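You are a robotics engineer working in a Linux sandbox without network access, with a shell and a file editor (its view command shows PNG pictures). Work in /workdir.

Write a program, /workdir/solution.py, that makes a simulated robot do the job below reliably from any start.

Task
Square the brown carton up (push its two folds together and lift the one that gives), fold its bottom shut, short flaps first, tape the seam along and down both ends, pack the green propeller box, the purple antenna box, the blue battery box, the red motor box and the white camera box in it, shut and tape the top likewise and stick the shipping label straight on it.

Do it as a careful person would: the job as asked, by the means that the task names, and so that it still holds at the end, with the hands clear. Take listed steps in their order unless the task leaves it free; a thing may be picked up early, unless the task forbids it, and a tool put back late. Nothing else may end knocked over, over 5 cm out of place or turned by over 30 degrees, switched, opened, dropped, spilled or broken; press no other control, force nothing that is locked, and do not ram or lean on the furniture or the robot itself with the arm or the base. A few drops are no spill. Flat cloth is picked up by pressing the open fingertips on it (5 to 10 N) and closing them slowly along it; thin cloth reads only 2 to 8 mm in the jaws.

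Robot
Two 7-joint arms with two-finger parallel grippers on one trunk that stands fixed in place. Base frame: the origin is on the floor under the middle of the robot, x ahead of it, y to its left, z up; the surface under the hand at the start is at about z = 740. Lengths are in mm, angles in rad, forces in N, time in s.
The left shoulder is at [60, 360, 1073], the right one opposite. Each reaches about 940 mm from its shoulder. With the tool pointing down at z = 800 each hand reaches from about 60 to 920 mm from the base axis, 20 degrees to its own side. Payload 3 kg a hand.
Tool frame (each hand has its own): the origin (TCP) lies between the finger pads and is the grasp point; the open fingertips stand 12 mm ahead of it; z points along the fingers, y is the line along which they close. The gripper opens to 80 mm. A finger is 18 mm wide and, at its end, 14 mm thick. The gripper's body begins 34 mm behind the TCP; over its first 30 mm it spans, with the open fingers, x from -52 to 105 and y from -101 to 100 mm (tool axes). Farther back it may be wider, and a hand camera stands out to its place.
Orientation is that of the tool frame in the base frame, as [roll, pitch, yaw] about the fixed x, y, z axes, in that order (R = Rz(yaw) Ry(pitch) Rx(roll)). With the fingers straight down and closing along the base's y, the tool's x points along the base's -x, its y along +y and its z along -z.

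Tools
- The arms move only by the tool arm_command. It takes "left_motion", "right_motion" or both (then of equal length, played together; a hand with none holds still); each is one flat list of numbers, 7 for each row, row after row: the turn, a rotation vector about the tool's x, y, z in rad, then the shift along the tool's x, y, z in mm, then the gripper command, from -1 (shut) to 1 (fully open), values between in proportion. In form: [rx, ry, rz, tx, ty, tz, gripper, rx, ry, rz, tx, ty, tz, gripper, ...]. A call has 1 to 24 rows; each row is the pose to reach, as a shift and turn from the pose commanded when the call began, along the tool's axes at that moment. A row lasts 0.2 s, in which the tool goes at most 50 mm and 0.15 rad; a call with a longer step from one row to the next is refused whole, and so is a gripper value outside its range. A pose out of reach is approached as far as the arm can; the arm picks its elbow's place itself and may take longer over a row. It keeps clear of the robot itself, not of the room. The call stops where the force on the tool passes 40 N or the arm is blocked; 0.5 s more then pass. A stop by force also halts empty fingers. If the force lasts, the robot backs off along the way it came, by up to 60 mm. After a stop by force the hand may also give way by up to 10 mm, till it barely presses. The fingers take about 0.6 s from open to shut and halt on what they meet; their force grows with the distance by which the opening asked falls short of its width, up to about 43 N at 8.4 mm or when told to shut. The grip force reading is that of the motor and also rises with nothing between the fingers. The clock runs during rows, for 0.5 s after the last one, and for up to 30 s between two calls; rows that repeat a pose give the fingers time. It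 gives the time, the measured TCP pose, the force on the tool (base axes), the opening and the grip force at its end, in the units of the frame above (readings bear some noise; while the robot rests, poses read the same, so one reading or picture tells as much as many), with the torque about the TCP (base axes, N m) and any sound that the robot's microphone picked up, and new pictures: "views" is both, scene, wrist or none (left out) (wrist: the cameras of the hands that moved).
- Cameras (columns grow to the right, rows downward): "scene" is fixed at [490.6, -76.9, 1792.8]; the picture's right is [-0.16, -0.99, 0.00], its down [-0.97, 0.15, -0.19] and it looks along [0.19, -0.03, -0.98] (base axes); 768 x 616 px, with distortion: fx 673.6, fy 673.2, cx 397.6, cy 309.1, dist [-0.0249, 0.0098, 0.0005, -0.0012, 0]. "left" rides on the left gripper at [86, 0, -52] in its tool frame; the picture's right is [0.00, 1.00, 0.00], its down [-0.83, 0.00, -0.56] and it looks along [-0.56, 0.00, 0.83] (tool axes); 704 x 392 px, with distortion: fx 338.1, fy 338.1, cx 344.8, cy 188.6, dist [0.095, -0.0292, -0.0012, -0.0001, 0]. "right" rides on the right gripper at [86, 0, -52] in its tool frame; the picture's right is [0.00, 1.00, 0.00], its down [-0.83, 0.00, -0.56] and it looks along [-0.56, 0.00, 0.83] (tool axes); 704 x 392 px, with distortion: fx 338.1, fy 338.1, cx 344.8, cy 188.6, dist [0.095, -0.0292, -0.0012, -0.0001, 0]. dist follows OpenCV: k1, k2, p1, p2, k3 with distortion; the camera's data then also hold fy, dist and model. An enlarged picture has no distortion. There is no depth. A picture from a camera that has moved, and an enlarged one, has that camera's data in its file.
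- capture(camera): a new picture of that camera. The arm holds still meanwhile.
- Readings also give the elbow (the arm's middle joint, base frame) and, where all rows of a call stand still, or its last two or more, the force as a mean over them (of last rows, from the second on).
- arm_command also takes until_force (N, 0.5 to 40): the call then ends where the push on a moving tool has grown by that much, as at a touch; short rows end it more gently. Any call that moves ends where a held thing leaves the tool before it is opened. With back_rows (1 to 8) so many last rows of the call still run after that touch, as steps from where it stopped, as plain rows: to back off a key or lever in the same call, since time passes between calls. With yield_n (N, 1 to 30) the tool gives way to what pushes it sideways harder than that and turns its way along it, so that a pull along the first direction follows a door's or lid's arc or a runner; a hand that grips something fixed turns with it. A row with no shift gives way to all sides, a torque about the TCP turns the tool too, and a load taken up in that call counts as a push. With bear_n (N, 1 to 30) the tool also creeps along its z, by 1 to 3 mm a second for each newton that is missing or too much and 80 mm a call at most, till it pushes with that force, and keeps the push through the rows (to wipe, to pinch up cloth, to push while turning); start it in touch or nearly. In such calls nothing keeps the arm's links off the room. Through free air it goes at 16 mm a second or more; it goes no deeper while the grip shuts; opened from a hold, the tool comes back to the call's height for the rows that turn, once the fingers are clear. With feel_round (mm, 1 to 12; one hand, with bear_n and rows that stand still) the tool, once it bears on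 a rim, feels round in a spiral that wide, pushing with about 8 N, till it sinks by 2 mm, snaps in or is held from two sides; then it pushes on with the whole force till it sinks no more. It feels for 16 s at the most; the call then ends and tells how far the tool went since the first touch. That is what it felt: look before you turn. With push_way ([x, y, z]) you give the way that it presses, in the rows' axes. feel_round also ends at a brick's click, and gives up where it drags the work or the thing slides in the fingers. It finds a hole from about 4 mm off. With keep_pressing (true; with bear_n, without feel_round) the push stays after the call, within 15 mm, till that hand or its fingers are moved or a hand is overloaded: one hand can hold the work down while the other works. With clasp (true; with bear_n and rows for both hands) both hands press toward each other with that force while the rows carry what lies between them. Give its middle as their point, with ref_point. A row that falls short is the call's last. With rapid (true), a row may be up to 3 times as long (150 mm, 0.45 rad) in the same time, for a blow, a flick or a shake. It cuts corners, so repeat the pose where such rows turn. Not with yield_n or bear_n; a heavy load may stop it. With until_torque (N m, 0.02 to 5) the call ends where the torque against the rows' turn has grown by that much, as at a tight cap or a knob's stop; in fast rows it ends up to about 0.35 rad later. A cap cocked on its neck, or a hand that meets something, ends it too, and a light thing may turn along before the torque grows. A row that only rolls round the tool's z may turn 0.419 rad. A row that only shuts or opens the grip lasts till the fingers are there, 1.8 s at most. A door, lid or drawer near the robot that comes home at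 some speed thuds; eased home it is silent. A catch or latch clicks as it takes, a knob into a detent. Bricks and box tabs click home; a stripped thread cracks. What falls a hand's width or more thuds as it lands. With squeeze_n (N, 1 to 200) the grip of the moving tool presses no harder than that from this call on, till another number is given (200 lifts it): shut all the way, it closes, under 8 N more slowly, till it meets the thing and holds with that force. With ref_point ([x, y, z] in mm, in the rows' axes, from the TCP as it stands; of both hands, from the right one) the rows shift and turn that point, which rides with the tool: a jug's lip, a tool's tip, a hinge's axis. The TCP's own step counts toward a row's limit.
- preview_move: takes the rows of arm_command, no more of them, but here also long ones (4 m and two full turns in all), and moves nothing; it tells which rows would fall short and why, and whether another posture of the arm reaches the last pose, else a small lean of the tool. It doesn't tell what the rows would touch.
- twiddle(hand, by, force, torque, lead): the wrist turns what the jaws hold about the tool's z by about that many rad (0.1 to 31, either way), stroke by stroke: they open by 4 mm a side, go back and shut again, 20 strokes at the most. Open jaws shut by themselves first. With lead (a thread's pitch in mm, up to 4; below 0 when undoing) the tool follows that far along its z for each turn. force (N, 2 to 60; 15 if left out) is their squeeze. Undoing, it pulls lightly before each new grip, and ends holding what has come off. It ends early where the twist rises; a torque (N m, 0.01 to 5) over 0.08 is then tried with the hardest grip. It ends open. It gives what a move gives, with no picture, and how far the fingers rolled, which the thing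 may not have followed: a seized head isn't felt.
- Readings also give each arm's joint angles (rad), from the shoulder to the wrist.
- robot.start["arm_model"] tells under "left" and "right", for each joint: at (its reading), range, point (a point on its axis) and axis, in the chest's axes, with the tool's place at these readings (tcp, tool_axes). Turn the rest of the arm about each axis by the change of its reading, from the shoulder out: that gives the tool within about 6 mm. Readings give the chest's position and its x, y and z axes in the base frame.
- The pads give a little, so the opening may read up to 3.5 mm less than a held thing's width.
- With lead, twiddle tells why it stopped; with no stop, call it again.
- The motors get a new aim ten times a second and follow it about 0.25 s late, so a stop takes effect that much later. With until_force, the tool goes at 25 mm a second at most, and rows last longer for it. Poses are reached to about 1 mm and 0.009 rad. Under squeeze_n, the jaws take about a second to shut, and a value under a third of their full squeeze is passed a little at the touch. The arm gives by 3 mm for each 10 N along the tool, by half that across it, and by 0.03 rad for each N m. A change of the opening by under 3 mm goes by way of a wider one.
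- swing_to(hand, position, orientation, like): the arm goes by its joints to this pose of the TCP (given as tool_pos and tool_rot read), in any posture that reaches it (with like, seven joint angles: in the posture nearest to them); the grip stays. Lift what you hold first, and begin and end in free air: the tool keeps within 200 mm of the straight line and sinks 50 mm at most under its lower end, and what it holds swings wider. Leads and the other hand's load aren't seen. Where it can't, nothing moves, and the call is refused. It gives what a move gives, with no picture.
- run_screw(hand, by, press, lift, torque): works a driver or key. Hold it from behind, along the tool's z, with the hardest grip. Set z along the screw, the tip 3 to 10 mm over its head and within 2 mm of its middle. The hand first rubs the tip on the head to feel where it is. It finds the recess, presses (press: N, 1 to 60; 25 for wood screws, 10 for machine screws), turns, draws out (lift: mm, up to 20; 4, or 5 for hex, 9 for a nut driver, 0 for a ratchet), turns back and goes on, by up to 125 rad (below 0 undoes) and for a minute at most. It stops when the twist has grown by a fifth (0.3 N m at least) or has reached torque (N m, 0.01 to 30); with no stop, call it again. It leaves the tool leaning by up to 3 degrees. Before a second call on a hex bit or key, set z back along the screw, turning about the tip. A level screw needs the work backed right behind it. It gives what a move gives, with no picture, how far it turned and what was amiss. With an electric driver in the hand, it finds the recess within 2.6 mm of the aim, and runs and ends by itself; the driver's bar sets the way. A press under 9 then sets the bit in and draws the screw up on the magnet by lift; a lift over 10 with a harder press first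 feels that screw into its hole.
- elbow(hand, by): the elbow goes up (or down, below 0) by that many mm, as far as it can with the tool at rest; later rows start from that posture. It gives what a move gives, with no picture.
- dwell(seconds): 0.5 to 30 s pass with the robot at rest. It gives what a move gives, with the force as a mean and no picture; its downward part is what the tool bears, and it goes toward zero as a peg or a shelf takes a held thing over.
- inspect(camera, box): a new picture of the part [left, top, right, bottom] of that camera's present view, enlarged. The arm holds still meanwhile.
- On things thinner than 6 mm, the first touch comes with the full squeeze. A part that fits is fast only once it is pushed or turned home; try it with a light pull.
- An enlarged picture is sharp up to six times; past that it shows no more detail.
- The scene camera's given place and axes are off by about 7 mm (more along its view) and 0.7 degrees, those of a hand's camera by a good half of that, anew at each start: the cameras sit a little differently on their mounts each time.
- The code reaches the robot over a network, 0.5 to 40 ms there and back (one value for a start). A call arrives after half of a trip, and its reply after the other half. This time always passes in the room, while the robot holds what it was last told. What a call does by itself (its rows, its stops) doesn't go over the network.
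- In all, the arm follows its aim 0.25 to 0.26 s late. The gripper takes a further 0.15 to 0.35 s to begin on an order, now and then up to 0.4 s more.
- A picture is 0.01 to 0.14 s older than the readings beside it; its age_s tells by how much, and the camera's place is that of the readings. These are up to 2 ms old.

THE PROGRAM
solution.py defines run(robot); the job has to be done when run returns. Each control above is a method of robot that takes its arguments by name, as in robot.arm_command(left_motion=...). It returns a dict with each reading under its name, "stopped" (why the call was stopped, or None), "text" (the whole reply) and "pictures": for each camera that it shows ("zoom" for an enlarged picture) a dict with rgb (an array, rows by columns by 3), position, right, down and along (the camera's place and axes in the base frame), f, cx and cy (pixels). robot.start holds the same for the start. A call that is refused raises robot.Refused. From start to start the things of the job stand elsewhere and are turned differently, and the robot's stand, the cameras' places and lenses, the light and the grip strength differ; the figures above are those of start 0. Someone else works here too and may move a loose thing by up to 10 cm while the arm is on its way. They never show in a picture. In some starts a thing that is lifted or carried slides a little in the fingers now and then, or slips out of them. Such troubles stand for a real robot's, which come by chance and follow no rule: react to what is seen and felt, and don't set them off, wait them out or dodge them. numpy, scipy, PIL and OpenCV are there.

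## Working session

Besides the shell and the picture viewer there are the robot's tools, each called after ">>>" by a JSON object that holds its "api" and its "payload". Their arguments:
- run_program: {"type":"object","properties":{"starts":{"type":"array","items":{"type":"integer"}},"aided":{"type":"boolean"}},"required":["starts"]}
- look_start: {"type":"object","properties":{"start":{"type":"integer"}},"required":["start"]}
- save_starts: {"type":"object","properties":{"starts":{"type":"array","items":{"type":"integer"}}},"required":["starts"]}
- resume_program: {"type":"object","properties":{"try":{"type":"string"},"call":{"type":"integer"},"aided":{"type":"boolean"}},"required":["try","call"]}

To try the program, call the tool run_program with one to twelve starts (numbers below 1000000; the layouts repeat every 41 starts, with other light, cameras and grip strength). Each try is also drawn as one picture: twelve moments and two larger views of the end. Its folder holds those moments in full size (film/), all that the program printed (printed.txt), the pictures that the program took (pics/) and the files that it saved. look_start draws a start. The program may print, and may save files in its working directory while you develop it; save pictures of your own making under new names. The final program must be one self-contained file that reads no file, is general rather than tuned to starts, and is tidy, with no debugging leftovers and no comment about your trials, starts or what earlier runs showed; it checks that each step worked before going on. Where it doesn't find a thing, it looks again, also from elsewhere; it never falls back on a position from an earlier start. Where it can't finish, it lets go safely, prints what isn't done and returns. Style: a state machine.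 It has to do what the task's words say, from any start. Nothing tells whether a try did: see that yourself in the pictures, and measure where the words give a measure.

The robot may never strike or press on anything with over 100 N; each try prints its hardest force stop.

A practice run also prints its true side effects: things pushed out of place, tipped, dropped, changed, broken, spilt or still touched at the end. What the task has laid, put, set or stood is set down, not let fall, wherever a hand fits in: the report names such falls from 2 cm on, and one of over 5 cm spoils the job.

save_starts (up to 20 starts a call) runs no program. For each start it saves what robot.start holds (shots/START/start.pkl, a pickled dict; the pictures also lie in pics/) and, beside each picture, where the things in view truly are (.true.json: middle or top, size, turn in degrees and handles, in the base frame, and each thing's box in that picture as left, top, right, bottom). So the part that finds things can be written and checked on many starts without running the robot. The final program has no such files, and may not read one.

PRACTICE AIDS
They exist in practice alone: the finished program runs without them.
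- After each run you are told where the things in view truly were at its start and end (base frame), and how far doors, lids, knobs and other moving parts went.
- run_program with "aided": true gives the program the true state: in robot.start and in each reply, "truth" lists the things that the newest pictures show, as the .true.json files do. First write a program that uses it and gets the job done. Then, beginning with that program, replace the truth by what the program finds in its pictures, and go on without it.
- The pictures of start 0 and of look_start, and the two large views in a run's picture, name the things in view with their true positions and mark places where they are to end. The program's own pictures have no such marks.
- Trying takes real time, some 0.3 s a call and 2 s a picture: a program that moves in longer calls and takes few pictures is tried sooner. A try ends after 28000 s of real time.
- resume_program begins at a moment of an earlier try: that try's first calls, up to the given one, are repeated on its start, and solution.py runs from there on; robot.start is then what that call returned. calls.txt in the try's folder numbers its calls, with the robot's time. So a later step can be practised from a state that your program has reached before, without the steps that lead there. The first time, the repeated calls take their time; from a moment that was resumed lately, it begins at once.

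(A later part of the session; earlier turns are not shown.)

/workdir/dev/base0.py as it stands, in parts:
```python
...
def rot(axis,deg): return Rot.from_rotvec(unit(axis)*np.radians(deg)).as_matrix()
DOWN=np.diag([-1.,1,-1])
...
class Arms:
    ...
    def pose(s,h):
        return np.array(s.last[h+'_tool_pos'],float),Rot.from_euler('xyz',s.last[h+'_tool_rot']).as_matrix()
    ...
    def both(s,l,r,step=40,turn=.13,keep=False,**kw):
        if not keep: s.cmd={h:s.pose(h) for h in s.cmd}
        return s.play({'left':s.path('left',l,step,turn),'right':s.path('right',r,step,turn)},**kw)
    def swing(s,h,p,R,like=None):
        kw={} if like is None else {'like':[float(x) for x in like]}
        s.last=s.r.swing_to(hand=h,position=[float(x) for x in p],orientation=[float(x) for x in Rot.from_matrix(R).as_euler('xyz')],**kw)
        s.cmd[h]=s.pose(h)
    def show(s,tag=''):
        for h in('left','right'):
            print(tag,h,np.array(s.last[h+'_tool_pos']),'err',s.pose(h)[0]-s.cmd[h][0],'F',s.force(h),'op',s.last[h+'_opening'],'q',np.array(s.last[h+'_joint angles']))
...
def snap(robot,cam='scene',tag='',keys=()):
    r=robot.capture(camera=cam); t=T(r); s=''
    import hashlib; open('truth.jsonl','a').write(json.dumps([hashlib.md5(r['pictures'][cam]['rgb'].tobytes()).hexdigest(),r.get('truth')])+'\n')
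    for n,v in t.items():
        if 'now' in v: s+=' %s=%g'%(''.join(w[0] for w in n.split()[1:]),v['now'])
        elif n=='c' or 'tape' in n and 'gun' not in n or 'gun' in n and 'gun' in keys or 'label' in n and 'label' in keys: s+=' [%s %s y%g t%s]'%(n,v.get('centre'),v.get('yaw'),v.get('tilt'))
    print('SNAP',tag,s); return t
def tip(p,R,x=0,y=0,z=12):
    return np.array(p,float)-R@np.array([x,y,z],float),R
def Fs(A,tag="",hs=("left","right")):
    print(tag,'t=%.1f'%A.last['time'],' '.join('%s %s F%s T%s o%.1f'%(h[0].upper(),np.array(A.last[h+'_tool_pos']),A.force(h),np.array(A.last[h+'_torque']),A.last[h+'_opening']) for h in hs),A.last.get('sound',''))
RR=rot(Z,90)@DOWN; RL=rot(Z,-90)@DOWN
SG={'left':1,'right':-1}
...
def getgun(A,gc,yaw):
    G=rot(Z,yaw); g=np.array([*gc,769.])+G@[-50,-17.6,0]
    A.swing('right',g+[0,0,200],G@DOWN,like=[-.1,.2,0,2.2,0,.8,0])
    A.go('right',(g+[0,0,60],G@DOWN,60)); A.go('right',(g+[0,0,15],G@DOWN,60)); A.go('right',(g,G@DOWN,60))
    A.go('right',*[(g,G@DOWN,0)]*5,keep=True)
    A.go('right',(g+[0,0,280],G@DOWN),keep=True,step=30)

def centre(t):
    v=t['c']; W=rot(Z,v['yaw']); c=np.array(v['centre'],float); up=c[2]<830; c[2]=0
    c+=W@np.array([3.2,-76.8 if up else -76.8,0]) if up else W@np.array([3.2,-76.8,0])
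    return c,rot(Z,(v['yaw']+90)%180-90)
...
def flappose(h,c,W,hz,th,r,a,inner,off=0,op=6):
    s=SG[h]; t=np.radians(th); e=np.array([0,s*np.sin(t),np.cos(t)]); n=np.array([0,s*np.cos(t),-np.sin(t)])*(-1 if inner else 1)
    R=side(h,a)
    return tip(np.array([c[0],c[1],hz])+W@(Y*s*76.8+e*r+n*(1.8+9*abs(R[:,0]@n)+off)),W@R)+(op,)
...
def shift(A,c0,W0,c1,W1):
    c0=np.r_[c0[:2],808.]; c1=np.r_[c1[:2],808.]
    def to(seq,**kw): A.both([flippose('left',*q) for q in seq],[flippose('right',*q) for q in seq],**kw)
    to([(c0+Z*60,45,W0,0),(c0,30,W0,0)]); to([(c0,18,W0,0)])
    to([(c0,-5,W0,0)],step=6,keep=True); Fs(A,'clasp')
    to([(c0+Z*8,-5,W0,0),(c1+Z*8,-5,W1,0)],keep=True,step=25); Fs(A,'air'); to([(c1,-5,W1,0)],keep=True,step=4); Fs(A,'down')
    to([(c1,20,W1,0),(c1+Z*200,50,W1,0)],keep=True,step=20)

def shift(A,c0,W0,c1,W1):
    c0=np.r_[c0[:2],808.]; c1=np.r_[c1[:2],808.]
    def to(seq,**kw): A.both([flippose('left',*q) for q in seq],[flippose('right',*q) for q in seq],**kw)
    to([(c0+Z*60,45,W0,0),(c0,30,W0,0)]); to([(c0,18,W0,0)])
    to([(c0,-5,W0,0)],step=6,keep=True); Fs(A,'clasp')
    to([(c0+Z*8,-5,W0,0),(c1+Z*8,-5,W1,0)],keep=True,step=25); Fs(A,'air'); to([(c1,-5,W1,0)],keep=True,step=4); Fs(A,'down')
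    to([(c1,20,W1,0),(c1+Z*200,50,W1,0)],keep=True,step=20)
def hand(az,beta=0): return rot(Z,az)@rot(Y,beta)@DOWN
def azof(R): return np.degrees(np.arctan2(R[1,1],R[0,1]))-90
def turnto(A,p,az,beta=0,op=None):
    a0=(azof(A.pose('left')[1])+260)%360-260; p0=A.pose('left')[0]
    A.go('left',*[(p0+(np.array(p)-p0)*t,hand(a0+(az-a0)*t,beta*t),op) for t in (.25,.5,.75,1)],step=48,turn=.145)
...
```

View /workdir/runs/035_start21/film.png

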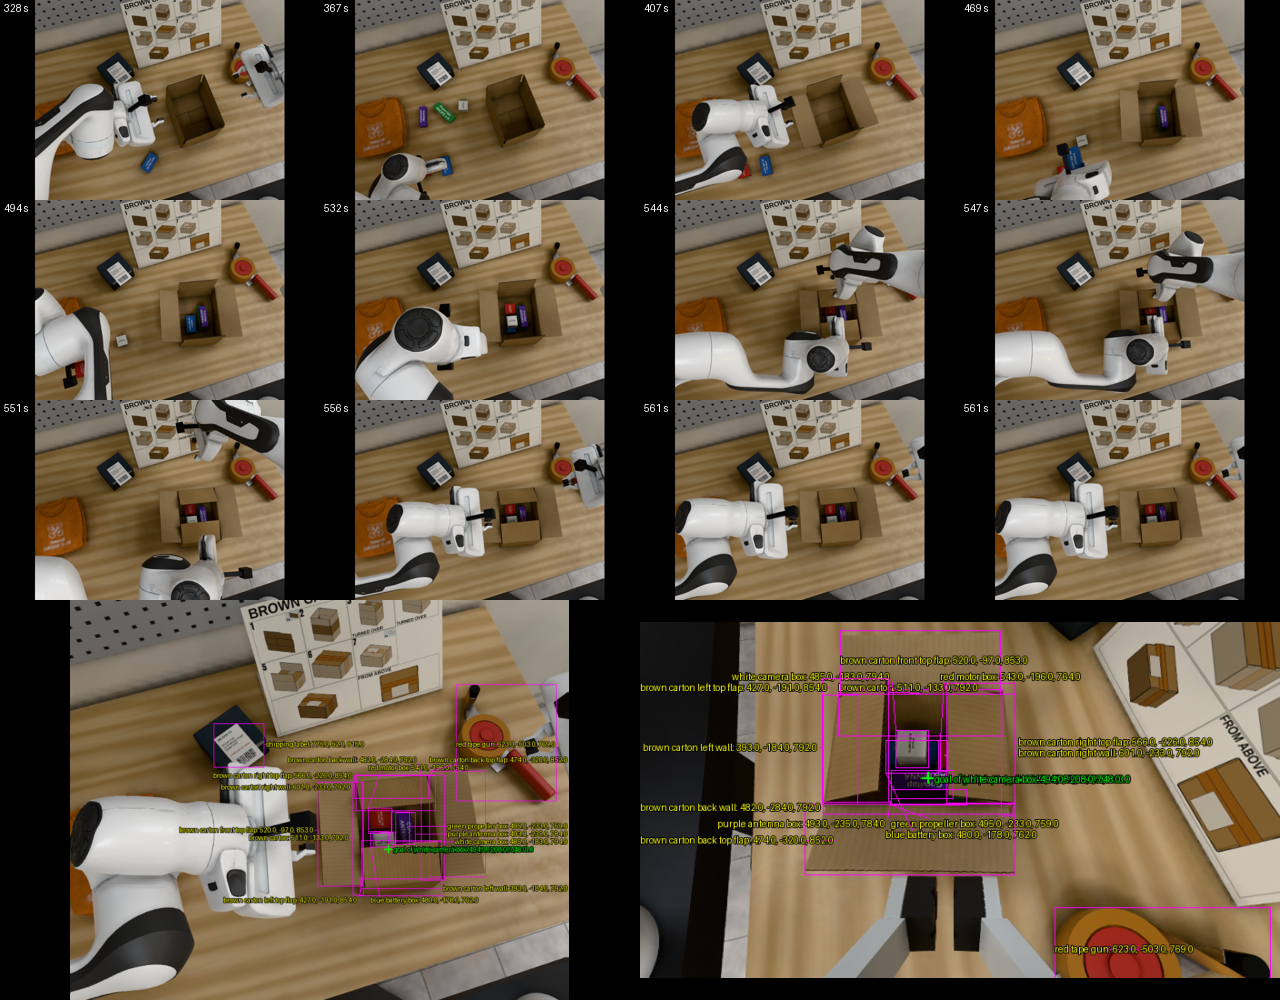

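```bash
cd /workdir; python - <<'E'
import json
L=[json.loads(l) for l in open('runs/035_start21/truth.jsonl')]
seen={}
for h,t in L[-12:]:
    for v in t: seen[v['name']]=v
for n,v in seen.items(): print({k:w for k,w in v.items() if k!='box'})
E
```

```text
{'name': 'brown carton', 'centre': [511.0, -133.0, 792.0], 'size': [210.0, 101.0, 4.0], 'yaw': -13.0, 'tilt': 90, 'foot_top_z': [742.0, 843.0]}
{'name': 'green propeller box', 'centre': [495.0, -233.0, 759.0], 'size': [36.0, 104.0, 24.0], 'yaw': 77.0, 'tilt': 0, 'foot_top_z': [747.0, 771.0]}
{'name': 'brown carton inside', 'top': [494.0, -208.0, 748.0], 'size': [198.0, 138.0], 'yaw': -13.0}
{'name': 'purple antenna box', 'centre': [493.0, -235.0, 784.0], 'size': [28.0, 88.0, 26.0], 'yaw': 78.0, 'tilt': 0, 'foot_top_z': [771.0, 797.0]}
{'name': 'blue battery box', 'centre': [480.0, -178.0, 762.0], 'size': [38.0, 72.0, 32.0], 'yaw': 77.0, 'tilt': 5, 'foot_top_z': [744.0, 781.0]}
{'name': 'red motor box', 'centre': [543.0, -196.0, 764.0], 'size': [44.0, 44.0, 34.0], 'yaw': -13.0, 'tilt': 0, 'foot_top_z': [747.0, 781.0]}
{'name': 'white camera box', 'centre': [485.0, -183.0, 794.0], 'size': [40.0, 40.0, 32.0], 'yaw': -102.0, 'tilt': 5, 'foot_top_z': [777.0, 812.0]}
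{'name': 'shipping label', 'centre': [775.0, 52.0, 815.0], 'size': [62.0, 100.0, 0.0], 'yaw': -67.0, 'tilt': 0, 'foot_top_z': [814.0, 816.0]}
{'name': 'brown carton left top flap', 'centre': [427.0, -191.0, 854.0], 'handles': [[454.0, -196.0, 866.0]], 'moves': 'turns', 'axis': [0.19, 0.98, 0.0], 'pivot': [393.0, -184.0, 839.0], 'now': 67.1, 'shut_open': [90.0, 0.0]}
{'name': 'brown carton right top flap', 'centre': [566.0, -226.0, 854.0], 'handles': [[539.0, -221.0, 866.0]], 'moves': 'turns', 'axis': [-0.19, -0.98, 0.0], 'pivot': [601.0, -233.0, 839.0], 'now': 67.1, 'shut_open': [90.0, 0.0]}
{'name': 'brown carton left wall', 'centre': [393.0, -184.0, 792.0], 'moves': 'turns', 'axis': [0.0, 0.0, -1.0], 'pivot': [380.0, -258.0, 792.0], 'now': 87.6, 'shut_open': [90.0, 0.0]}
{'name': 'brown carton right wall', 'centre': [601.0, -233.0, 792.0], 'moves': 'turns', 'axis': [0.0, 0.0, -1.0], 'pivot': [613.0, -159.0, 792.0], 'now': 87.6, 'shut_open': [90.0, 0.0]}
{'name': 'brown carton left bottom flap', 'centre': [430.0, -192.0, 746.0], 'handles': [[455.0, -221.0, 745.0]], 'moves': 'turns', 'axis': [-0.19, -0.98, 0.0], 'pivot': [393.0, -184.0, 746.0], 'now': 89.8, 'shut_open': [90.0, 0.0]}
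{'name': 'brown carton right bottom flap', 'centre': [566.0, -227.0, 745.0], 'handles': [[541.0, -197.0, 745.0]], 'moves': 'turns', 'axis': [0.19, 0.98, 0.0], 'pivot': [603.0, -234.0, 746.0], 'now': 89.8, 'shut_open': [90.0, 0.0]}
{'name': 'brown carton back top flap', 'centre': [474.0, -320.0, 852.0], 'handles': [[467.0, -349.0, 859.0]], 'moves': 'turns', 'axis': [-0.97, 0.23, 0.0], 'pivot': [482.0, -284.0, 843.0], 'now': -76.7, 'shut_open': [90.0, 0.0]}
{'name': 'brown carton front top flap', 'centre': [520.0, -97.0, 853.0], 'handles': [[526.0, -69.0, 861.0]], 'moves': 'turns', 'axis': [0.97, -0.23, 0.0], 'pivot': [511.0, -133.0, 843.0], 'now': -74.4, 'shut_open': [90.0, 0.0]}
{'name': 'brown carton back wall', 'centre': [482.0, -284.0, 792.0], 'moves': 'turns', 'axis': [0.0, 0.0, -1.0], 'pivot': [585.0, -306.0, 792.0], 'now': 92.4, 'shut_open': [90.0, 0.0]}
{'name': 'brown carton front bottom flap', 'centre': [505.0, -171.0, 742.0], 'handles': [[465.0, -192.0, 742.0]], 'moves': 'turns', 'axis': [-0.97, 0.23, 0.0], 'pivot': [514.0, -134.0, 742.0], 'now': 90.1, 'shut_open': [90.0, 0.0]}
{'name': 'carton leaflet', 'centre': [913.0, -243.0, 873.0], 'size': [420.0, 193.0, 265.0], 'yaw': -88.0, 'tilt': 0, 'foot_top_z': [740.0, 1005.0]}
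{'name': 'brown carton back bottom flap', 'centre': [491.0, -247.0, 742.0], 'handles': [[531.0, -226.0, 742.0]], 'moves': 'turns', 'axis': [0.97, -0.23, 0.0], 'pivot': [482.0, -284.0, 742.0], 'now': 90.0, 'shut_open': [90.0, 0.0]}
{'name': 'red tape gun', 'centre': [623.0, -503.0, 769.0], 'size': [307.0, 125.0, 58.0], 'yaw': 19.0, 'tilt': 0, 'foot_top_z': [740.0, 798.0], 'handles': [[541.0, -550.0, 769.0]]}
```

```bash
cd /workdir; awk '$2>528 && $2<540' runs/035_start21/calls.txt | tr '\n' ';'; cat > dev/e18.py <<'E'
def closetop(A,c,W,hz=839,y0=45):
    c=np.r_[c[:2],hz]; az=azof(W@DOWN)-90; R=hand(az,-10)
    def P(x,z): return tip(c+W@[x,y0,z],R)+(80,)
    def arc(s,th,r=47):
        t=np.radians(th); return P(s*(106.8-r*np.sin(t)+1.8*np.cos(t)-40),r*np.cos(t)+1.8*np.sin(t))
    def to(seq,tag,**kw): A.go('left',*seq,**kw); Fs(A,tag,['left']); snap(A.r)
    turnto(A,P(-85,130)[0],az,-10,80); snap(A.r,'left'); A.show()
    to([P(-85,90),P(-85,50)],'near')
    to([arc(-1,t) for t in range(0,111,10)],'near bent',keep=True,step=15)
    to([arc(-1,80),arc(-1,55),P(-25,95),P(85,95)],'over',keep=True); to([P(85,50)],'far')
    to([arc(1,t) for t in range(0,111,10)],'far bent',keep=True,step=15)
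    to([arc(1,80),P(22,52),P(0,52)],'mid',keep=True); snap(A.r,'left'); to([P(0,45),P(0,1)],'hold',step=12); snap(A.r,'left')
    def flap(h,extra):
        def go(seq,**kw):
            A.go(h,*[flappose(h,c,W,843,*q) for q in seq],**kw); Fs(A,str(seq[-1][:2])); return snap(A.r)
        A.swing(h,*flappose(h,c,W,843,60,190,65,0)[:2],like=extra); A.show()
        go([(60,170,65,0),(100,105,65,0)]); go([(108,60,65,0)],step=15)
        go([(t,60,65,0) for t in range(100,-1,-10)],keep=True,step=15)
        go([(t,np.interp(t,[-50,0],[45,60]),65,0) for t in range(-10,-91,-10)],keep=True,step=15)
    flap('right',[-.4,.1,.2,2.4,1.1,1.2,.8])
    A.go('left',P(0,60),tip(c+W@[0,160,130],R)+(6,)); snap(A.r)
    flap('left',[.21,.6,.51,1.83,1.64,.43,.7])
    seq=[(-70,45,65,0),(-45,45,65,0),(-20,45,65,0),(20,60,65,0),(45,130,65,0)]
    A.both([flappose('left',c,W,843,*q) for q in seq],[flappose('right',c,W,843,*q) for q in seq]); snap(A.r)
def run(robot):
    A=Arms(robot)
    c,W=centre(snap(robot)); print(c)
    closetop(A,c,W)
    c,W=centre(snap(robot)); print(c)
    shift(A,c,W,np.array([592,-200]),rot(Z,8))
    c,W=centre(snap(robot)); print(c)
    A.go('right',(A.pose('right')[0]+[0,-50,60],None))
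    getgun(A,(623,-503),19)
E
cat dev/base0.py dev/e18.py > solution.py; python - <<'E'
exec(open('/workdir/dev/base0.py').read())
print(hand(-90,-10).round(2), hand(-90,10).round(2))
E
```

```text
321 528.5 s arm_command;322 530.4 s arm_command;323 530.4 s capture;324 532.4 s arm_command;325 532.4 s capture;326 537.3 s swing_to;[[-0.    1.    0.  ]
 [ 0.98  0.   -0.17]
 [-0.17  0.   -0.98]] [[-0.    1.   -0.  ]
 [ 0.98  0.    0.17]
 [ 0.17  0.   -0.98]]
```

>>> {"api": "resume_program", "payload": {"try": "runs/035_start21", "call": 325, "aided": true}}

```text
start 21: the program ran to its end; ended at 597 s after 56 calls; force stops 2, the hardest at 50 N; side effects: order gun is still touched; green propeller box was let fall 2 cm into its place; red motor box was let fall 2 cm into its place; picture: runs/036_start21/film.png
truly, at the start (base frame, mm): brown carton middle [638.0, -160.0, 742.0], turned -90.0 degrees; green propeller box middle [617.0, 77.0, 752.0], turned 122.0 degrees; brown carton inside top [593.0, -160.0, 818.0], turned -90.0 degrees; purple antenna box middle [625.0, 169.0, 753.0], turned 80.0 degrees; blue battery box middle [382.0, 27.0, 756.0], turned -137.0 degrees; red motor box middle [518.0, 18.0, 757.0], turned -85.0 degrees; white camera box middle [620.0, -10.0, 756.0], turned -17.0 degrees; shipping label middle [775.0, 52.0, 815.0], turned -67.0 degrees; brown carton back wall middle [639.0, -310.0, 751.0], turned to 178.0 degrees (shut 90.0, open 0.0); brown carton back bottom flap middle [550.0, -310.0, 751.0], turned to 0.0 degrees (shut 90.0, open 0.0); brown carton back top flap middle [728.0, -309.0, 751.0], turned to 0.0 degrees (shut 90.0, open 0.0); folded orange t-shirt middle [635.0, 353.0, 792.0],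 turned -90.0 degrees; brown carton front bottom flap middle [549.0, -160.0, 742.0], turned to 0.0 degrees (shut 90.0, open 0.0); brown carton left wall middle [638.0, -130.0, 748.0], turned to 2.0 degrees (shut 90.0, open 0.0); red tape gun middle [625.0, -505.0, 769.0], turned 19.0 degrees; brown carton left bottom flap middle [553.0, -130.0, 748.0], turned to 0.0 degrees (shut 90.0, open 0.0)
truly, at the end (base frame, mm): brown carton middle [579.0, -126.0, 792.0], turned 8.0 degrees; green propeller box middle [599.0, -226.0, 759.0], turned 99.0 degrees; purple antenna box middle [597.0, -228.0, 784.0], turned 99.0 degrees; blue battery box middle [565.0, -179.0, 762.0], turned 98.0 degrees; red motor box middle [629.0, -174.0, 764.0], turned 7.0 degrees; white camera box middle [572.0, -181.0, 794.0], turned -82.0 degrees; shipping label middle [775.0, 52.0, 815.0], turned -67.0 degrees; red tape gun middle [625.0, -501.0, 1048.0], turned 19.0 degrees; brown carton front top flap middle [580.0, -135.0, 880.0], turned to 13.9 degrees (shut 90.0, open 0.0); brown carton right top flap middle [698.0, -187.0, 877.0], turned to -0.0 degrees (shut 90.0, open 0.0); brown carton left top flap middle [486.0, -216.0, 877.0], turned to -1.1 degrees (shut 90.0, open 0.0); brown carton back top flap middle [603.0, -260.0, 877.0], turned to 27.4 degrees (shut 90.0, open 0.0); brown carton left wall middle [486.0, -216.0, 792.0], turned to 87.6 degrees (shut 90.0, open 0.0); brown carton right wall middle [698.0, -187.0, 792.0], turned to 87.6 degrees (shut 90.0, open 0.0); brown carton left bottom flap middle [524.0, -209.0, 745.0], turned to 89.7 degrees (shut 90.0, open 0.0); brown carton back wall middle [606.0, -277.0, 792.0], turned to 92.4 degrees (shut 90.0, open 0.0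)
truly, parts that move: brown carton back wall turns from 90 (shut) to 0 (open) degrees: 178 at the start, 92.4 to 178 on the way, 92.4 at the end; brown carton back bottom flap turns from 90 (shut) to 0 (open) degrees: 0 at the start, 0 to 90 on the way, 90 at the end; brown carton back top flap turns from 90 (shut) to 0 (open) degrees: 0 at the start, -77 to 86.5 on the way, 27.4 at the end; brown carton front bottom flap turns from 90 (shut) to 0 (open) degrees: 0 at the start, 0 to 90.2 on the way, 90 at the end; brown carton left wall turns from 90 (shut) to 0 (open) degrees: 2 at the start, 2 to 87.6 on the way, 87.6 at the end; brown carton left bottom flap turns from 90 (shut) to 0 (open) degrees: 0 at the start, 0 to 89.9 on the way, 89.7 at the end; brown carton left top flap turns from 90 (shut) to 0 (open) degrees: 0 at the start, -1.7 to 1.1 on the way, -1.1 at the end; brown carton right top flap turns from 90 (shut) to 0 (open) degrees: -0 at the start, -0 to -0 on the way, -0 at the end
 T[0.09 0.13 0.03] o79.7 R [ 492.9 -250.6  860.6] F[-0.6 -2.   6.4] T[ 0.01  0.   -0.01] o5.2 
SNAP   [c [544.0, -130.0, 792.0] y-10 t90] btf=85.5 bw=92.4 ftf=-73.9 ltf=-0.1 lw=87.6 lbf=89.8 fbf=90.1 rtf=-0 rbf=89.8
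SNAP   [c [544.0, -130.0, 792.0] y-10 t90] btf=86 bw=92.4 ltf=-0.1 lw=87.6 bbf=90 lbf=89.8 ftf=-73.9 rtf=-0 fbf=90.1
 left [557.2  41.8 934.1] err [0. 0. 0.] F [-0.3  0.2 -0.1] op 7.2 q [-0.27  0.47  0.62  2.1   1.15  0.98  0.79]
 right [ 492.8 -250.3  860.1] err [ 2.56 -0.17  2.07] F [-0.5 -1.6  5.6] op 5.2 q [-0.39  0.28  0.3   2.54  1.5   1.04  0.38]
(100, 105) t=567.5 L [542.4 -22.2 820.2] F[-0.2  0.1 -0.6] T[ 0.05 -0.01  0.  ] o7.2 R [ 492.8 -250.3  860.1] F[-0.8 -0.7  5. ] T[ 0.02  0.   -0.04] o5.2 
SNAP   [c [544.0, -130.0, 792.0] y-10 t90] btf=86.5 ftf=-73.8 bw=92.4 ltf=-0.1 lw=87.6 bbf=90 lbf=89.8 rtf=-0 fbf=90.1
(108, 60) t=568.8 L [532.2 -71.3 820.6] F[1.  0.2 0.2] T[ 0.    0.01 -0.01] o7.2 R [ 492.7 -250.2  859.9] F[ 0.3 -0.3  4.4] T[0.05 0.   0.03] o5.2 
SNAP   [c [544.0, -130.0, 792.0] y-10 t90] btf=86.5 ftf=-73.8 bw=92.4 ltf=-0.1 lw=87.6 bbf=90 fbf=90.1 lbf=89.8 rtf=-0
(0, 60) t=571.6 L [ 521.6 -118.2  908. ] F[-0.1  0.4 -1.8] T[ 0.   -0.01  0.05] o7.2 R [ 492.7 -250.3  859.9] F[-0.1 -1.6  4.8] T[0.03 0.   0.04] o5.2 
SNAP   [c [544.0, -130.0, 792.0] y-10 t90] ftf=8.2 btf=86.5 bw=92.4 ltf=-0.1 lw=87.6 bbf=90 lbf=89.7 rtf=-0 fbf=90.1
(-90, np.float64(45.0)) t=574.0 L [ 511.7 -164.   862.4] F[1.6 9.9 9.3] T[-0.08  0.42 -0.79] o7.0 R [ 492.6 -251.9  860.1] F[-1.1 -4.9  5.3] T[ 0.12 -0.08  0.34] o5.2 
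SNAP   [c [543.0, -131.0, 792.0] y-10 t90] ftf=84.3 btf=86.2 bw=92.4 ltf=-0.2 lw=87.6 fbf=90 lbf=89.7 rtf=-0 rw=87.6
SNAP   [c [539.0, -132.0, 792.0] y-9 t90] ftf=14 btf=27.5 bw=92.4 ltf=-1.1 rtf=-0 fbf=90 lw=87.6 bbf=90 lbf=89.7
SNAP   [c [539.0, -132.0, 792.0] y-9 t90] ftf=14 btf=27.5 bw=92.4 ltf=-1.1 rtf=-0 fbf=90 lw=87.6 bbf=90 lbf=89.7
[ 530.15 -208.36    0.  ]
clasp t=580.0 L [ 545.  -117.4  812.8] F[0.5 6.2 0.3] T[-0.04  0.09 -0.14] o60.1 R [ 519.1 -301.9  813.7] F[ 0.  -7.  -0.2] T[0.04 0.03 0.09] o60.6 
air t=581.5 L [ 579.9 -108.5  819.1] F[-3.3  9.2 -1. ] T[ 0.   -0.11 -0.26] o60.6 R [ 606.3 -292.6  820.7] F[ 2.9 -9.1 -1.4] T[-0.05  0.1  -0.07] o60.8 
down t=582.4 L [ 580.  -109.4  813. ] F[-2.1  7.3  2.1] T[-0.06  0.01 -0.13] o59.8 R [ 607.3 -293.6  814.2] F[ 0.8 -7.9 -0.5] T[ 0.03  0.02 -0.05] o60.3 
SNAP   [c [579.0, -126.0, 792.0] y8 t90] ftf=13.9 btf=27.4 ltf=-1.1 rtf=-0 bw=92.4 lw=87.6 rw=87.6
[ 592.86 -201.61    0.  ]
```

```bash
cd /workdir; cut -c1-170 runs/036_start21/printed.txt | head -32
```

```text
SNAP   [c [514.0, -133.0, 792.0] y-13 t90] btf=-76.7 ftf=-74.5 ltf=0 bw=92.4 rtf=-0 lw=87.6 lbf=89.9
[ 499.84 -208.55    0.  ]
SNAP   [c [514.0, -133.0, 792.0] y-13 t90] ltf=0 ftf=-74.5 lw=87.6 rtf=-0 btf=-76.7 lbf=89.9 bw=92.4 fbf=90.2 bbf=90
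 left [ 427.5 -146.3  981. ] err [-0.11 -2.75  0.18] F [-0.3  0.4  0.8] op 79.7 q [ 1.82  0.48 -0.99  1.94  0.68  0.93 -1.31]
 right [ 421.5 -482.3 1078.9] err [-0.3 -0.3 -0.1] F [ 0.1  0.  -0.8] op 80.0 q [-0.31 -0.52 -0.02  2.57 -0.01  1.1  -0.32]
near t=537.2 L [ 427.6 -142.1  900. ] F[-1.3  0.5 -1.1] T[-0.01  0.    0.  ] o79.7 
SNAP   [c [514.0, -133.0, 792.0] y-13 t90] ltf=0 ftf=-74.5 lw=87.6 lbf=89.9 fbf=90.2 bw=92.4 btf=-76.7 rtf=-0 bbf=90
STOP stopped in row 11 (left hand): the force on the tool passed its limit at 50
near bent t=539.9 L [ 487.  -158.6  881.9] F[ 1.4 -0.7  0.6] T[ 0.04  0.01 -0.01] o79.7 
SNAP   [c [562.0, -151.0, 792.0] y-18 t90] ltf=1.1 ftf=-74.3 lw=87.6 lbf=89.9 fbf=90.2 bw=92.4 btf=-76.6 bbf=90
over t=542.1 L [ 591.  -180.8  945.5] F[ 0.  -1.5  0.2] T[-0.04  0.03  0.02] o79.7 
SNAP   [c [562.0, -151.0, 792.0] y-18 t90] ftf=-74.3 rtf=-0 ltf=-1.2 rw=87.6 btf=-76.6 bw=92.4 fbf=90.2 rbf=89.9
far t=543.1 L [ 592.9 -184.   899.9] F[ 0.5 -0.6  0.3] T[-0.01  0.   -0.01] o79.7 
SNAP   [c [562.0, -151.0, 792.0] y-18 t90] ftf=-74.3 rtf=-0 rw=87.6 ltf=-1.2 fbf=90.2 rbf=89.9 bw=92.4 btf=-76.6
far bent t=546.3 L [ 532.7 -168.8  836.8] F[ 0.9 -0.4  0.8] T[ 0.01  0.   -0.01] o79.7 
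SNAP   [c [543.0, -135.0, 792.0] y-11 t90] ftf=-74.1 fbf=90.2 ltf=-1.7 lw=87.6 lbf=89.9 bbf=90 rbf=89.9 bw=92.4
mid t=547.7 L [ 512.8 -163.   904.8] F[ 0.4  0.3 -0.1] T[-0.03  0.04  0.  ] o79.7 
SNAP   [c [543.0, -135.0, 792.0] y-11 t90] ftf=-74.1 ltf=-1.4 rtf=-0 lw=87.6 fbf=90.2 bw=92.4 btf=-76.5 lbf=89.8
SNAP   [c [543.0, -135.0, 792.0] y-11 t90] ftf=-74.1 ltf=-1.4 rtf=-0 lw=87.6 fbf=90.2 bw=92.4 btf=-76.5 lbf=89.8 rw=87.6
STOP stopped in row 5 (left hand): the force on the tool passed its limit at 42 
hold t=549.5 L [ 512.  -162.   878.1] F[0.  0.1 1.2] T[ 0.03 -0.01 -0.01] o79.7 
SNAP   [c [543.0, -135.0, 792.0] y-11 t90] ftf=-73.9 ltf=-0.2 lw=87.6 fbf=90.2 rtf=-0 lbf=89.8 bw=92.4 bbf=90 btf=-76.3
SNAP   [c [543.0, -135.0, 792.0] y-11 t90] ftf=-73.9 ltf=-0.1 lw=87.6 fbf=90.2 rtf=-0 lbf=89.8 bw=92.4 bbf=90 btf=-76.3
 left [ 512.5 -161.7  877.9] err [ 0.5  0.3 -0.2] F [0.  0.9 2.5] op 79.7 q [ 1.43  0.81 -0.75  1.62  0.85  1.01 -1.45]
 right [ 442.  -459.9  933.8] err [0. 0. 0.] F [-0.7 -0.6 -0.5] op 80.0 q [-0.63  0.12 -0.04  2.47  0.98  1.41  0.5 ]
(100, 105) t=553.5 L [ 512.5 -161.8  877.8] F[0.3 0.1 1.2] T[ 0.07  0.14 -0.03] o79.7 R [ 455.6 -392.5  819.8] F[ 0.4 -0.2  0.6] T[-0.01  0.04  0.02] o5.2 
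SNAP   [c [543.0, -135.0, 792.0] y-11 t90] ftf=-73.9 ltf=-0 btf=-76.3 lw=87.6 bw=92.4 fbf=90.1 rtf=-0 lbf=89.8 bbf=90
(108, 60) t=554.9 L [ 512.4 -161.8  877.8] F[ 1.3 -0.1  0.9] T[0.09 0.14 0.01] o79.7 R [ 469.  -348.3  821.7] F[-0.5 -0.2  0.1] T[ 0.    0.   -0.01] o5.2 
SNAP   [c [543.0, -135.0, 792.0] y-11 t90] btf=-76.3 ftf=-73.9 bw=92.4 ltf=-0.1 lw=87.6 fbf=90.1 bbf=90 rtf=-0 lbf=89.8
(0, 60) t=557.7 L [ 512.5 -161.7  878. ] F[0.5 1.2 1.2] T[ 0.02  0.15 -0.12] o79.7 R [ 480.  -299.3  908.7] F[ 0.6  0.  -0.8] T[ 0.   -0.03  0.01] o5.2 
SNAP   [c [544.0, -133.0, 792.0] y-11 t89] btf=-6.4 ftf=-73.9 ltf=0 bw=92.4 lw=87.6 fbf=90.1 rtf=-0 lbf=89.8 bbf=90
(-90, np.float64(45.0)) t=560.1 L [ 512.3 -161.9  877.9] F[0.6 0.4 2. ] T[0.09 0.13 0.03] o79.7 R [ 492.9 -250.6  860.6] F[-0.6 -2.   6.4] T[ 0.01  0.   -0.01] o5.2 
```

```bash
cd /workdir; cat > dev/e18.py <<'E'
def closetop(A,c,W,hz=839,y0=45):
    c=np.r_[c[:2],hz]; az=azof(W@DOWN)-90; R=hand(az,-10)
    def S(h,i,z,roll=15):
        s=-SG[h]; Q=rot(Y,roll*s)@(RL if h=='left' else RR); y=40*np.sign(Q[0,1])*-s
        return tip(c+W@np.array([s*(106.8-i),0,z]),W@Q,0,y)+(80,)
    def two(seq,**kw):
        A.both([S('left',*q) for q in seq],[S('right',*q) for q in seq],**kw); Fs(A,str(seq[-1])); return snap(A.r)
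    turnto(A,S('left',-50,150)[0],az,0,80)
    two([(-50,140),(-35,50)]); A.show()
    two([(-25,50),(0,45),(20,32),(29,15),(29,0)],keep=True,step=12)
    two([(29,-9)],keep=True,step=5)
    two([(29,20),(20,60),(0,110)],keep=True,step=15)
    def P(x,z): return tip(c+W@[x,y0,z],R)+(80,)
    def to(seq,tag,**kw): A.go('left',*seq,**kw); Fs(A,tag,['left']); snap(A.r)
    def flap(h,extra):
        def go(seq,**kw):
            A.go(h,*[flappose(h,c,W,843,*q) for q in seq],**kw); Fs(A,str(seq[-1][:2])); return snap(A.r)
        go([(60,170,65,0),(100,105,65,0)]); go([(108,60,65,0)],step=15)
        go([(t,62,65,0) for t in range(100,29,-10)],keep=True,step=15)
        go([(t,62,65,0) for t in range(20,-1,-10)],keep=True,step=15)
        go([(t,np.interp(t,[-50,0],[45,62]),65,0) for t in range(-10,-41,-10)],keep=True,step=15)
        go([(t,45,65,0) for t in range(-50,-91,-10)],keep=True,step=15)
    A.swing('right',*flappose('right',c,W,843,60,190,65,0)[:2],like=[-.63,.12,-.04,2.47,.98,1.41,.5])
    to([P(0,110),P(0,60)],'mid'); snap(A.r,'left'); to([P(0,50),P(0,1)],'hold',step=12); snap(A.r,'left')
    flap('right',0)
    A.go('left',P(0,60),tip(c+W@[0,160,130],R)+(6,)); snap(A.r)
    A.swing('left',*flappose('left',c,W,843,60,190,65,0)[:2],like=[-.27,.47,.62,2.1,1.15,.98,.79])
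    flap('left',0)
    for seq in [(-70,45,65,0),(-50,45,65,0)],[(-35,45,65,0)],[(-20,45,65,0)],[(20,60,65,0),(45,130,65,0)]:
        A.both([flappose('left',c,W,843,*q) for q in seq],[flappose('right',c,W,843,*q) for q in seq]); Fs(A); snap(A.r)
def run(robot):
    A=Arms(robot)
    c,W=centre(snap(robot)); print(c)
    closetop(A,c,W)
    c,W=centre(snap(robot)); print(c)
    shift(A,c,W,np.array([592,-200]),rot(Z,8))
    c,W=centre(snap(robot)); print(c)
    A.go('right',(A.pose('right')[0]+[0,-50,60],None))
    getgun(A,(623,-503),19)
E
cat dev/base0.py dev/e18.py > solution.py
```

```text
(no output)
```

>>> {"api": "resume_program", "payload": {"try": "runs/035_start21", "call": 325, "aided": true}}

```text
start 21: the program ran to its end; ended at 602 s after 67 calls; force stops 0; side effects: order gun is still touched; green propeller box was let fall 2 cm into its place; red motor box was let fall 2 cm into its place; picture: runs/037_start21/film.png
truly, at the start (base frame, mm): brown carton middle [638.0, -160.0, 742.0], turned -90.0 degrees; green propeller box middle [617.0, 77.0, 752.0], turned 122.0 degrees; brown carton inside top [593.0, -160.0, 818.0], turned -90.0 degrees; purple antenna box middle [625.0, 169.0, 753.0], turned 80.0 degrees; blue battery box middle [382.0, 27.0, 756.0], turned -137.0 degrees; red motor box middle [518.0, 18.0, 757.0], turned -85.0 degrees; white camera box middle [620.0, -10.0, 756.0], turned -17.0 degrees; shipping label middle [775.0, 52.0, 815.0], turned -67.0 degrees; brown carton back wall middle [639.0, -310.0, 751.0], turned to 178.0 degrees (shut 90.0, open 0.0); brown carton back bottom flap middle [550.0, -310.0, 751.0], turned to 0.0 degrees (shut 90.0, open 0.0); brown carton back top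 flap middle [728.0, -309.0, 751.0], turned to 0.0 degrees (shut 90.0, open 0.0); folded orange t-shirt middle [635.0, 353.0, 792.0], turned -90.0 degrees; brown carton front bottom flap middle [549.0, -160.0, 742.0], turned to 0.0 degrees (shut 90.0, open 0.0); brown carton left wall middle [638.0, -130.0, 748.0], turned to 2.0 degrees (shut 90.0, open 0.0); red tape gun middle [625.0, -505.0, 769.0], turned 19.0 degrees; brown carton left bottom flap middle [553.0, -130.0, 748.0], turned to 0.0 degrees (shut 90.0, open 0.0)
truly, at the end (base frame, mm): brown carton middle [580.0, -125.0, 792.0], turned 8.0 degrees; green propeller box middle [600.0, -225.0, 759.0], turned 98.0 degrees; purple antenna box middle [598.0, -227.0, 784.0], turned 99.0 degrees; red motor box middle [631.0, -173.0, 764.0], turned 7.0 degrees; white camera box middle [572.0, -180.0, 794.0], turned -82.0 degrees; shipping label middle [775.0, 52.0, 815.0], turned -67.0 degrees; red tape gun middle [622.0, -504.0, 1048.0], turned 19.0 degrees; brown carton front top flap middle [581.0, -134.0, 880.0], turned to 13.2 degrees (shut 90.0, open 0.0); brown carton left top flap middle [525.0, -209.0, 841.0], turned to 87.5 degrees (shut 90.0, open 0.0); brown carton right top flap middle [661.0, -193.0, 840.0], turned to 88.1 degrees (shut 90.0, open 0.0); brown carton back top flap middle [604.0, -259.0, 877.0], turned to 28.7 degrees (shut 90.0, open 0.0); brown carton right wall middle [699.0, -187.0, 792.0], turned to 87.6 degrees (shut 90.0, open 0.0); brown carton left wall middle [487.0, -215.0, 792.0], turned to 87.6 degrees (shut 90.0, open 0.0); brown carton right bottom flap middle [661.0, -193.0, 745.0], turned to 89.7 degrees (shut 90.0, open 0.0); brown carton left bottom flap middle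 [525.0, -209.0, 745.0], turned to 89.7 degrees (shut 90.0, open 0.0); brown carton back wall middle [606.0, -277.0, 792.0], turned to 92.4 degrees (shut 90.0, open 0.0)
truly, parts that move: brown carton back wall turns from 90 (shut) to 0 (open) degrees: 178 at the start, 92.4 to 178 on the way, 92.4 at the end; brown carton back bottom flap turns from 90 (shut) to 0 (open) degrees: 0 at the start, 0 to 90 on the way, 90 at the end; brown carton back top flap turns from 90 (shut) to 0 (open) degrees: 0 at the start, -76.7 to 89.3 on the way, 28.7 at the end; brown carton front bottom flap turns from 90 (shut) to 0 (open) degrees: 0 at the start, 0 to 90.2 on the way, 90 at the end; brown carton left wall turns from 90 (shut) to 0 (open) degrees: 2 at the start, 2 to 87.6 on the way, 87.6 at the end; brown carton left bottom flap turns from 90 (shut) to 0 (open) degrees: 0 at the start, 0 to 89.9 on the way, 89.7 at the end; brown carton front top flap turns from 90 (shut) to 0 (open) degrees: -74.5 at the start, -74.5 to 86.6 on the way, 13.2 at the end; brown carton left top flap turns from 90 (shut) to 0 (open) degrees: 0 at the start, 0 to 105.5 on the way, 87.5 at the end
 5.2] T[-0.02  0.03  0.02] o5.2 
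SNAP   [c [503.0, -130.0, 794.0] y-12 t91] btf=89.3 ftf=-0.2 bw=92.4 rtf=89.7 ltf=89.6 bbf=90 rw=87.6 rbf=89.8 lw=87.6
(-40, np.float64(48.4)) t=574.7 L [ 514.1 -150.6  888.3] F[1.6 0.9 4.3] T[-0.01 -0.03  0.05] o7.5 R [ 488.1 -250.7  858.8] F[-0.2  1.1  4.4] T[ 0.03 -0.01  0.02] o5.2 
SNAP   [c [503.0, -130.0, 792.0] y-12 t90] btf=88.9 ftf=40.8 bw=92.4 rtf=89.7 ltf=89.6 bbf=90 rw=87.6 rbf=89.8 lw=87.6
(-90, 45) t=576.3 L [ 509.8 -167.5  860.5] F[0.  1.6 4.6] T[-0.01  0.03 -0.04] o7.3 R [ 488.1 -250.7  858.8] F[ 0.6 -0.4  5. ] T[ 0.04 -0.02 -0.01] o5.2 
SNAP   [c [503.0, -130.0, 792.0] y-12 t90] btf=88.9 ftf=86.6 bw=92.4 rtf=89.7 ltf=89.6 fbf=90.1 rw=87.6 rbf=89.7 lw=87.6
 t=577.3 L [ 513.  -154.5  878.8] F[-0.2  0.1  2.9] T[-0.02 -0.02 -0.01] o6.9 R [ 486.2 -264.7  880.2] F[-0.5  0.1  0.8] T[0.03 0.03 0.03] o5.5 
SNAP   [c [503.0, -130.0, 792.0] y-12 t90] btf=50.1 ftf=54.9 rtf=88.7 bw=92.4 ltf=88.8 fbf=90 rw=87.6 rbf=89.7 lw=87.6
 t=578.1 L [ 515.1 -143.4  886.2] F[0.4 1.1 1. ] T[-0.02  0.01  0.05] o7.1 R [ 485.5 -271.6  886.4] F[ 1.3  0.2 -0.1] T[ 0.02 -0.03  0.  ] o5.2 
SNAP   [c [503.0, -130.0, 792.0] y-12 t90] btf=35.4 ftf=33.6 bw=92.4 rtf=88.3 ltf=88.2 bbf=90 fbf=90 rw=87.6 lw=87.6
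 t=578.9 L [ 517.5 -136.8  891.9] F[ 0.9  0.7 -0.3] T[ 0.02  0.02 -0.06] o7.1 R [ 482.5 -280.2  891.2] F[-0.2 -0.9 -0.3] T[-0.03 -0.01 -0.04] o5.4 
SNAP   [c [503.0, -130.0, 792.0] y-12 t90] btf=29 ftf=21.4 bw=92.4 rtf=88.1 ltf=87.9 bbf=90 fbf=90 rw=87.6 lw=87.6
 t=580.3 L [540.3 -26.1 932.8] F[ 0.8 -0.2 -0.9] T[-0.03  0.01 -0.02] o7.1 R [ 458.7 -391.8  929.9] F[ 0.2  1.  -1.4] T[-0.03 -0.01  0.  ] o5.4 
SNAP   [c [503.0, -130.0, 792.0] y-12 t90] ftf=13.6 btf=28.9 bw=92.4 rtf=88.1 ltf=87.5 bbf=90 fbf=90 rw=87.6 lw=87.6
SNAP   [c [503.0, -130.0, 792.0] y-12 t90] ftf=13.6 btf=28.9 bw=92.4 rtf=88.1 ltf=87.5 bbf=90 fbf=90 rw=87.6 lw=87.6
[ 490.16 -205.79    0.  ]
clasp t=583.8 L [ 513.1 -115.9  811.9] F[1.6 9.  0.8] T[-0.06  0.   -0.07] o59.9 R [ 471.4 -297.4  813.8] F[ -2.2 -10.3  -0.3] T[ 0.04 -0.02  0.05] o60.5 
air t=585.8 L [ 584.2 -108.7  817.5] F[-4.6  9.2 -2.1] T[-0.02 -0.1  -0.34] o60.1 R [ 604.6 -293.5  821.1] F[ 3.4 -9.1 -0.4] T[-0.04  0.05 -0.15] o61.0 
down t=586.7 L [ 584.4 -108.8  811.7] F[-2.2  8.2  2.9] T[-0.09  0.04 -0.22] o60.2 R [ 605.4 -293.9  813.7] F[  1.5 -10.4   0.2] T[ 0.05  0.02 -0.02] o61.0 
SNAP   [c [580.0, -125.0, 792.0] y8 t90] ftf=13.2 btf=28.7 bw=92.4 rtf=88.1 ltf=87.5 lw=87.6 rw=87.6
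[ 593.86 -200.61    0.  ]
```

```bash
cd /workdir; cat > dev/pr.sh <<'E'
#!/bin/bash
# compact view of a dev run's printout
sed -E -e 's/ (.bf|.w)=[-0-9.]+//g' -e 's/T\[[^]]*\]//g' -e 's/ +/ /g' $(ls -d runs/$1*)/printed.txt | cut -c1-${2:-150}
E
chmod +x dev/pr.sh; dev/pr.sh 037
```

```text
SNAP [c [514.0, -133.0, 792.0] y-13 t90] btf=-76.7 ftf=-74.5 ltf=0 rtf=-0
[ 499.84 -208.55 0. ]
(-35, 50) t=539.2 L [ 320. -166.4 888.7] F[-0.7 0. -0.4] o79.7 R [ 678.7 -248.8 892.5] F[ 0.4 -0.5 1. ] o80.0 
SNAP [c [514.0, -133.0, 792.0] y-13 t90] ltf=0 rtf=-0 ftf=-74.5 btf=-76.7
 left [ 320. -166.4 888.7] err [-1. 0.86 -1.54] F [-0.7 0. -0.4] op 79.7 q [ 1.89 0.44 -0.74 2.21 0.18 0.45 -0.74]
 right [ 678.7 -248.8 892.5] err [0.02 1.04 2.26] F [ 0.4 -0.5 1. ] op 80.0 q [ 0.01 0.59 0.17 1.67 0.01 1.13 -1.19]
(29, 0) t=541.8 L [ 384.8 -182.4 843.1] F[ 4. -0.5 5.2] o79.8 R [ 616.2 -235. 844.5] F[-1.7 0. 6.2] o80.1 
SNAP [c [513.0, -134.0, 792.0] y-13 t90] ltf=87.1 rtf=85
(29, -9) t=542.8 L [ 384. -182.3 833.2] F[ 0.4 -1.1 5.1] o79.7 R [ 616.7 -234.9 834.8] F[-1.2 0.2 6.4] o80.1 
SNAP [c [513.0, -134.0, 792.0] y-13 t90] ltf=105.5 rtf=103.9
(0, 110) t=545.2 L [ 355.3 -175. 951.7] F[ 0. -0.3 -0.5] o79.5 R [ 644.3 -243.6 951.2] F[ 0.7 0. -0.3] o80.0 
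SNAP [c [513.0, -134.0, 792.0] y-13 t90] rtf=51.7 ltf=52.4 ftf=-74.4 btf=-76.7
mid t=550.0 L [ 511. -164.8 909.2] F[0.5 0.5 0.3] o79.5 
SNAP [c [513.0, -134.0, 792.0] y-13 t90] ftf=-74.4 rtf=51.7 ltf=52.4 btf=-76.7
SNAP [c [513.0, -134.0, 792.0] y-13 t90] ftf=-74.4 rtf=51.7 ltf=52.4 btf=-76.7
hold t=551.8 L [ 510.4 -158.7 855.2] F[ 2.5 -1.3 4.7] o78.9 
SNAP [c [503.0, -130.0, 792.0] y-12 t90] ftf=-74.3 rtf=88.9 ltf=89.4
SNAP [c [503.0, -130.0, 792.0] y-12 t90] ftf=-74.3 rtf=88.9 ltf=89.4
(100, 105) t=553.8 L [ 509.7 -158.6 854.3] F[1.9 1.1 3.4] o79.1 R [ 459. -391.5 821.7] F[-0.3 0.1 0.6] o5.3 
SNAP [c [503.0, -129.0, 792.0] y-12 t90] ftf=-74.3 rtf=89.8 btf=-76.6 ltf=90
(108, 60) t=555.1 L [ 509.7 -158.6 854.2] F[1.4 0.8 3.4] o79.1 R [ 465.8 -348.8 820.5] F[ 0.3 -0.8 0.2] o5.3 
SNAP [c [503.0, -129.0, 792.0] y-12 t90] btf=-76.6 ftf=-74.3 rtf=89.9 ltf=90.1
(30, 62) t=557.3 L [ 509.6 -158.5 854.1] F[0.8 0.9 4. ] o79.1 R [ 468.3 -332.5 896.1] F[-1.1 -1.2 -1.4] o5.3 
SNAP [c [502.0, -129.0, 792.0] y-12 t90] btf=-33 ftf=-74.3 rtf=90.1 ltf=90.2
(0, 62) t=558.5 L [ 509.5 -158.2 854.1] F[0.1 1.6 2.6] o79.2 R [ 474.1 -300.1 909.8] F[ 0.8 -1.1 -1.1] o5.3 
SNAP [c [502.0, -129.0, 792.0] y-12 t89] btf=-3.6 ftf=-74.3 rtf=90.3 ltf=90.5
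(-40, np.float64(48.4)) t=559.9 L [ 509.2 -159.3 854.5] F[ 0.7 -1. 4.3] o79.2 R [ 483.5 -268.8 886.8] F[-0.1 -1.2 3.2] o5.3 
SNAP [c [502.0, -130.0, 792.0] y-12 t90] btf=37.5 ftf=-74.3 rtf=89.8 ltf=90.2
(-90, 45) t=561.5 L [ 509.3 -159. 854.5] F[0.1 1. 3.6] o79.2 R [ 488. -251.8 858.8] F[-0.4 -1.6 4.3] o5.1 
SNAP [c [502.0, -130.0, 792.0] y-12 t90] btf=88.6 ftf=-74.3 rtf=89.8 ltf=90.2
SNAP [c [502.0, -130.0, 792.0] y-12 t90] btf=88.6 rtf=89.7 ltf=89.5 ftf=-74.3
(100, 105) t=568.4 L [541.5 -23.8 821.8] F[ 0.1 -0.2 0.5] o7.3 R [ 488.1 -250.8 858.9] F[-0.3 0.7 4.7] o5.2 
SNAP [c [502.0, -130.0, 792.0] y-12 t90] btf=88.8 rtf=89.7 ftf=-74.3 ltf=89.6
(108, 60) t=570.0 L [532.4 -70.8 821.3] F[ 0.1 -0.4 0.4] o7.3 R [ 488.1 -250.8 858.8] F[0.3 0. 4.4] o5.2 
SNAP [c [502.0, -130.0, 792.0] y-12 t90] btf=88.9 ftf=-74.3 rtf=89.7 ltf=89.6
(30, 62) t=572.1 L [528.2 -85. 895.3] F[-0.8 0.6 -0.9] o7.2 R [ 488.1 -250.9 858.7] F[ 0.2 -0.1 4.7] o5.2 
SNAP [c [502.0, -130.0, 792.0] y-12 t90] btf=89 ftf=-30.4 rtf=89.7 ltf=89.6
(0, 62) t=573.3 L [ 522.1 -117.8 909.2] F[ 1.2 1.8 -1.6] o7.3 R [ 488.1 -251.3 858.8] F[ 0.1 -2. 5.2] o5.2 
SNAP [c [503.0, -130.0, 794.0] y-12 t91] btf=89.3 ftf=-0.2 rtf=89.7 ltf=89.6
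(-40, np.float64(48.4)) t=574.7 L [ 514.1 -150.6 888.3] F[1.6 0.9 4.3] o7.5 R [ 488.1 -250.7 858.8] F[-0.2 1.1 4.4] o5.2 
SNAP [c [503.0, -130.0, 792.0] y-12 t90] btf=88.9 ftf=40.8 rtf=89.7 ltf=89.6
(-90, 45) t=576.3 L [ 509.8 -167.5 860.5] F[0. 1.6 4.6] o7.3 R [ 488.1 -250.7 858.8] F[ 0.6 -0.4 5. ] o5.2 
SNAP [c [503.0, -130.0, 792.0] y-12 t90] btf=88.9 ftf=86.6 rtf=89.7 ltf=89.6
 t=577.3 L [ 513. -154.5 878.8] F[-0.2 0.1 2.9] o6.9 R [ 486.2 -264.7 880.2] F[-0.5 0.1 0.8] o5.5 
SNAP [c [503.0, -130.0, 792.0] y-12 t90] btf=50.1 ftf=54.9 rtf=88.7 ltf=88.8
 t=578.1 L [ 515.1 -143.4 886.2] F[0.4 1.1 1. ] o7.1 R [ 485.5 -271.6 886.4] F[ 1.3 0.2 -0.1] o5.2 
SNAP [c [503.0, -130.0, 792.0] y-12 t90] btf=35.4 ftf=33.6 rtf=88.3 ltf=88.2
 t=578.9 L [ 517.5 -136.8 891.9] F[ 0.9 0.7 -0.3] o7.1 R [ 482.5 -280.2 891.2] F[-0.2 -0.9 -0.3] o5.4 
SNAP [c [503.0, -130.0, 792.0] y-12 t90] btf=29 ftf=21.4 rtf=88.1 ltf=87.9
 t=580.3 L [540.3 -26.1 932.8] F[ 0.8 -0.2 -0.9] o7.1 R [ 458.7 -391.8 929.9] F[ 0.2 1. -1.4] o5.4 
SNAP [c [503.0, -130.0, 792.0] y-12 t90] ftf=13.6 btf=28.9 rtf=88.1 ltf=87.5
SNAP [c [503.0, -130.0, 792.0] y-12 t90] ftf=13.6 btf=28.9 rtf=88.1 ltf=87.5
[ 490.16 -205.79 0. ]
clasp t=583.8 L [ 513.1 -115.9 811.9] F[1.6 9. 0.8] o59.9 R [ 471.4 -297.4 813.8] F[ -2.2 -10.3 -0.3] o60.5 
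air t=585.8 L [ 584.2 -108.7 817.5] F[-4.6 9.2 -2.1] o60.1 R [ 604.6 -293.5 821.1] F[ 3.4 -9.1 -0.4] o61.0 
down t=586.7 L [ 584.4 -108.8 811.7] F[-2.2 8.2 2.9] o60.2 R [ 605.4 -293.9 813.7] F[ 1.5 -10.4 0.2] o61.0 
SNAP [c [580.0, -125.0, 792.0] y8 t90] ftf=13.2 btf=28.7 rtf=88.1 ltf=87.5
[ 593.86 -200.61 0. ]
```

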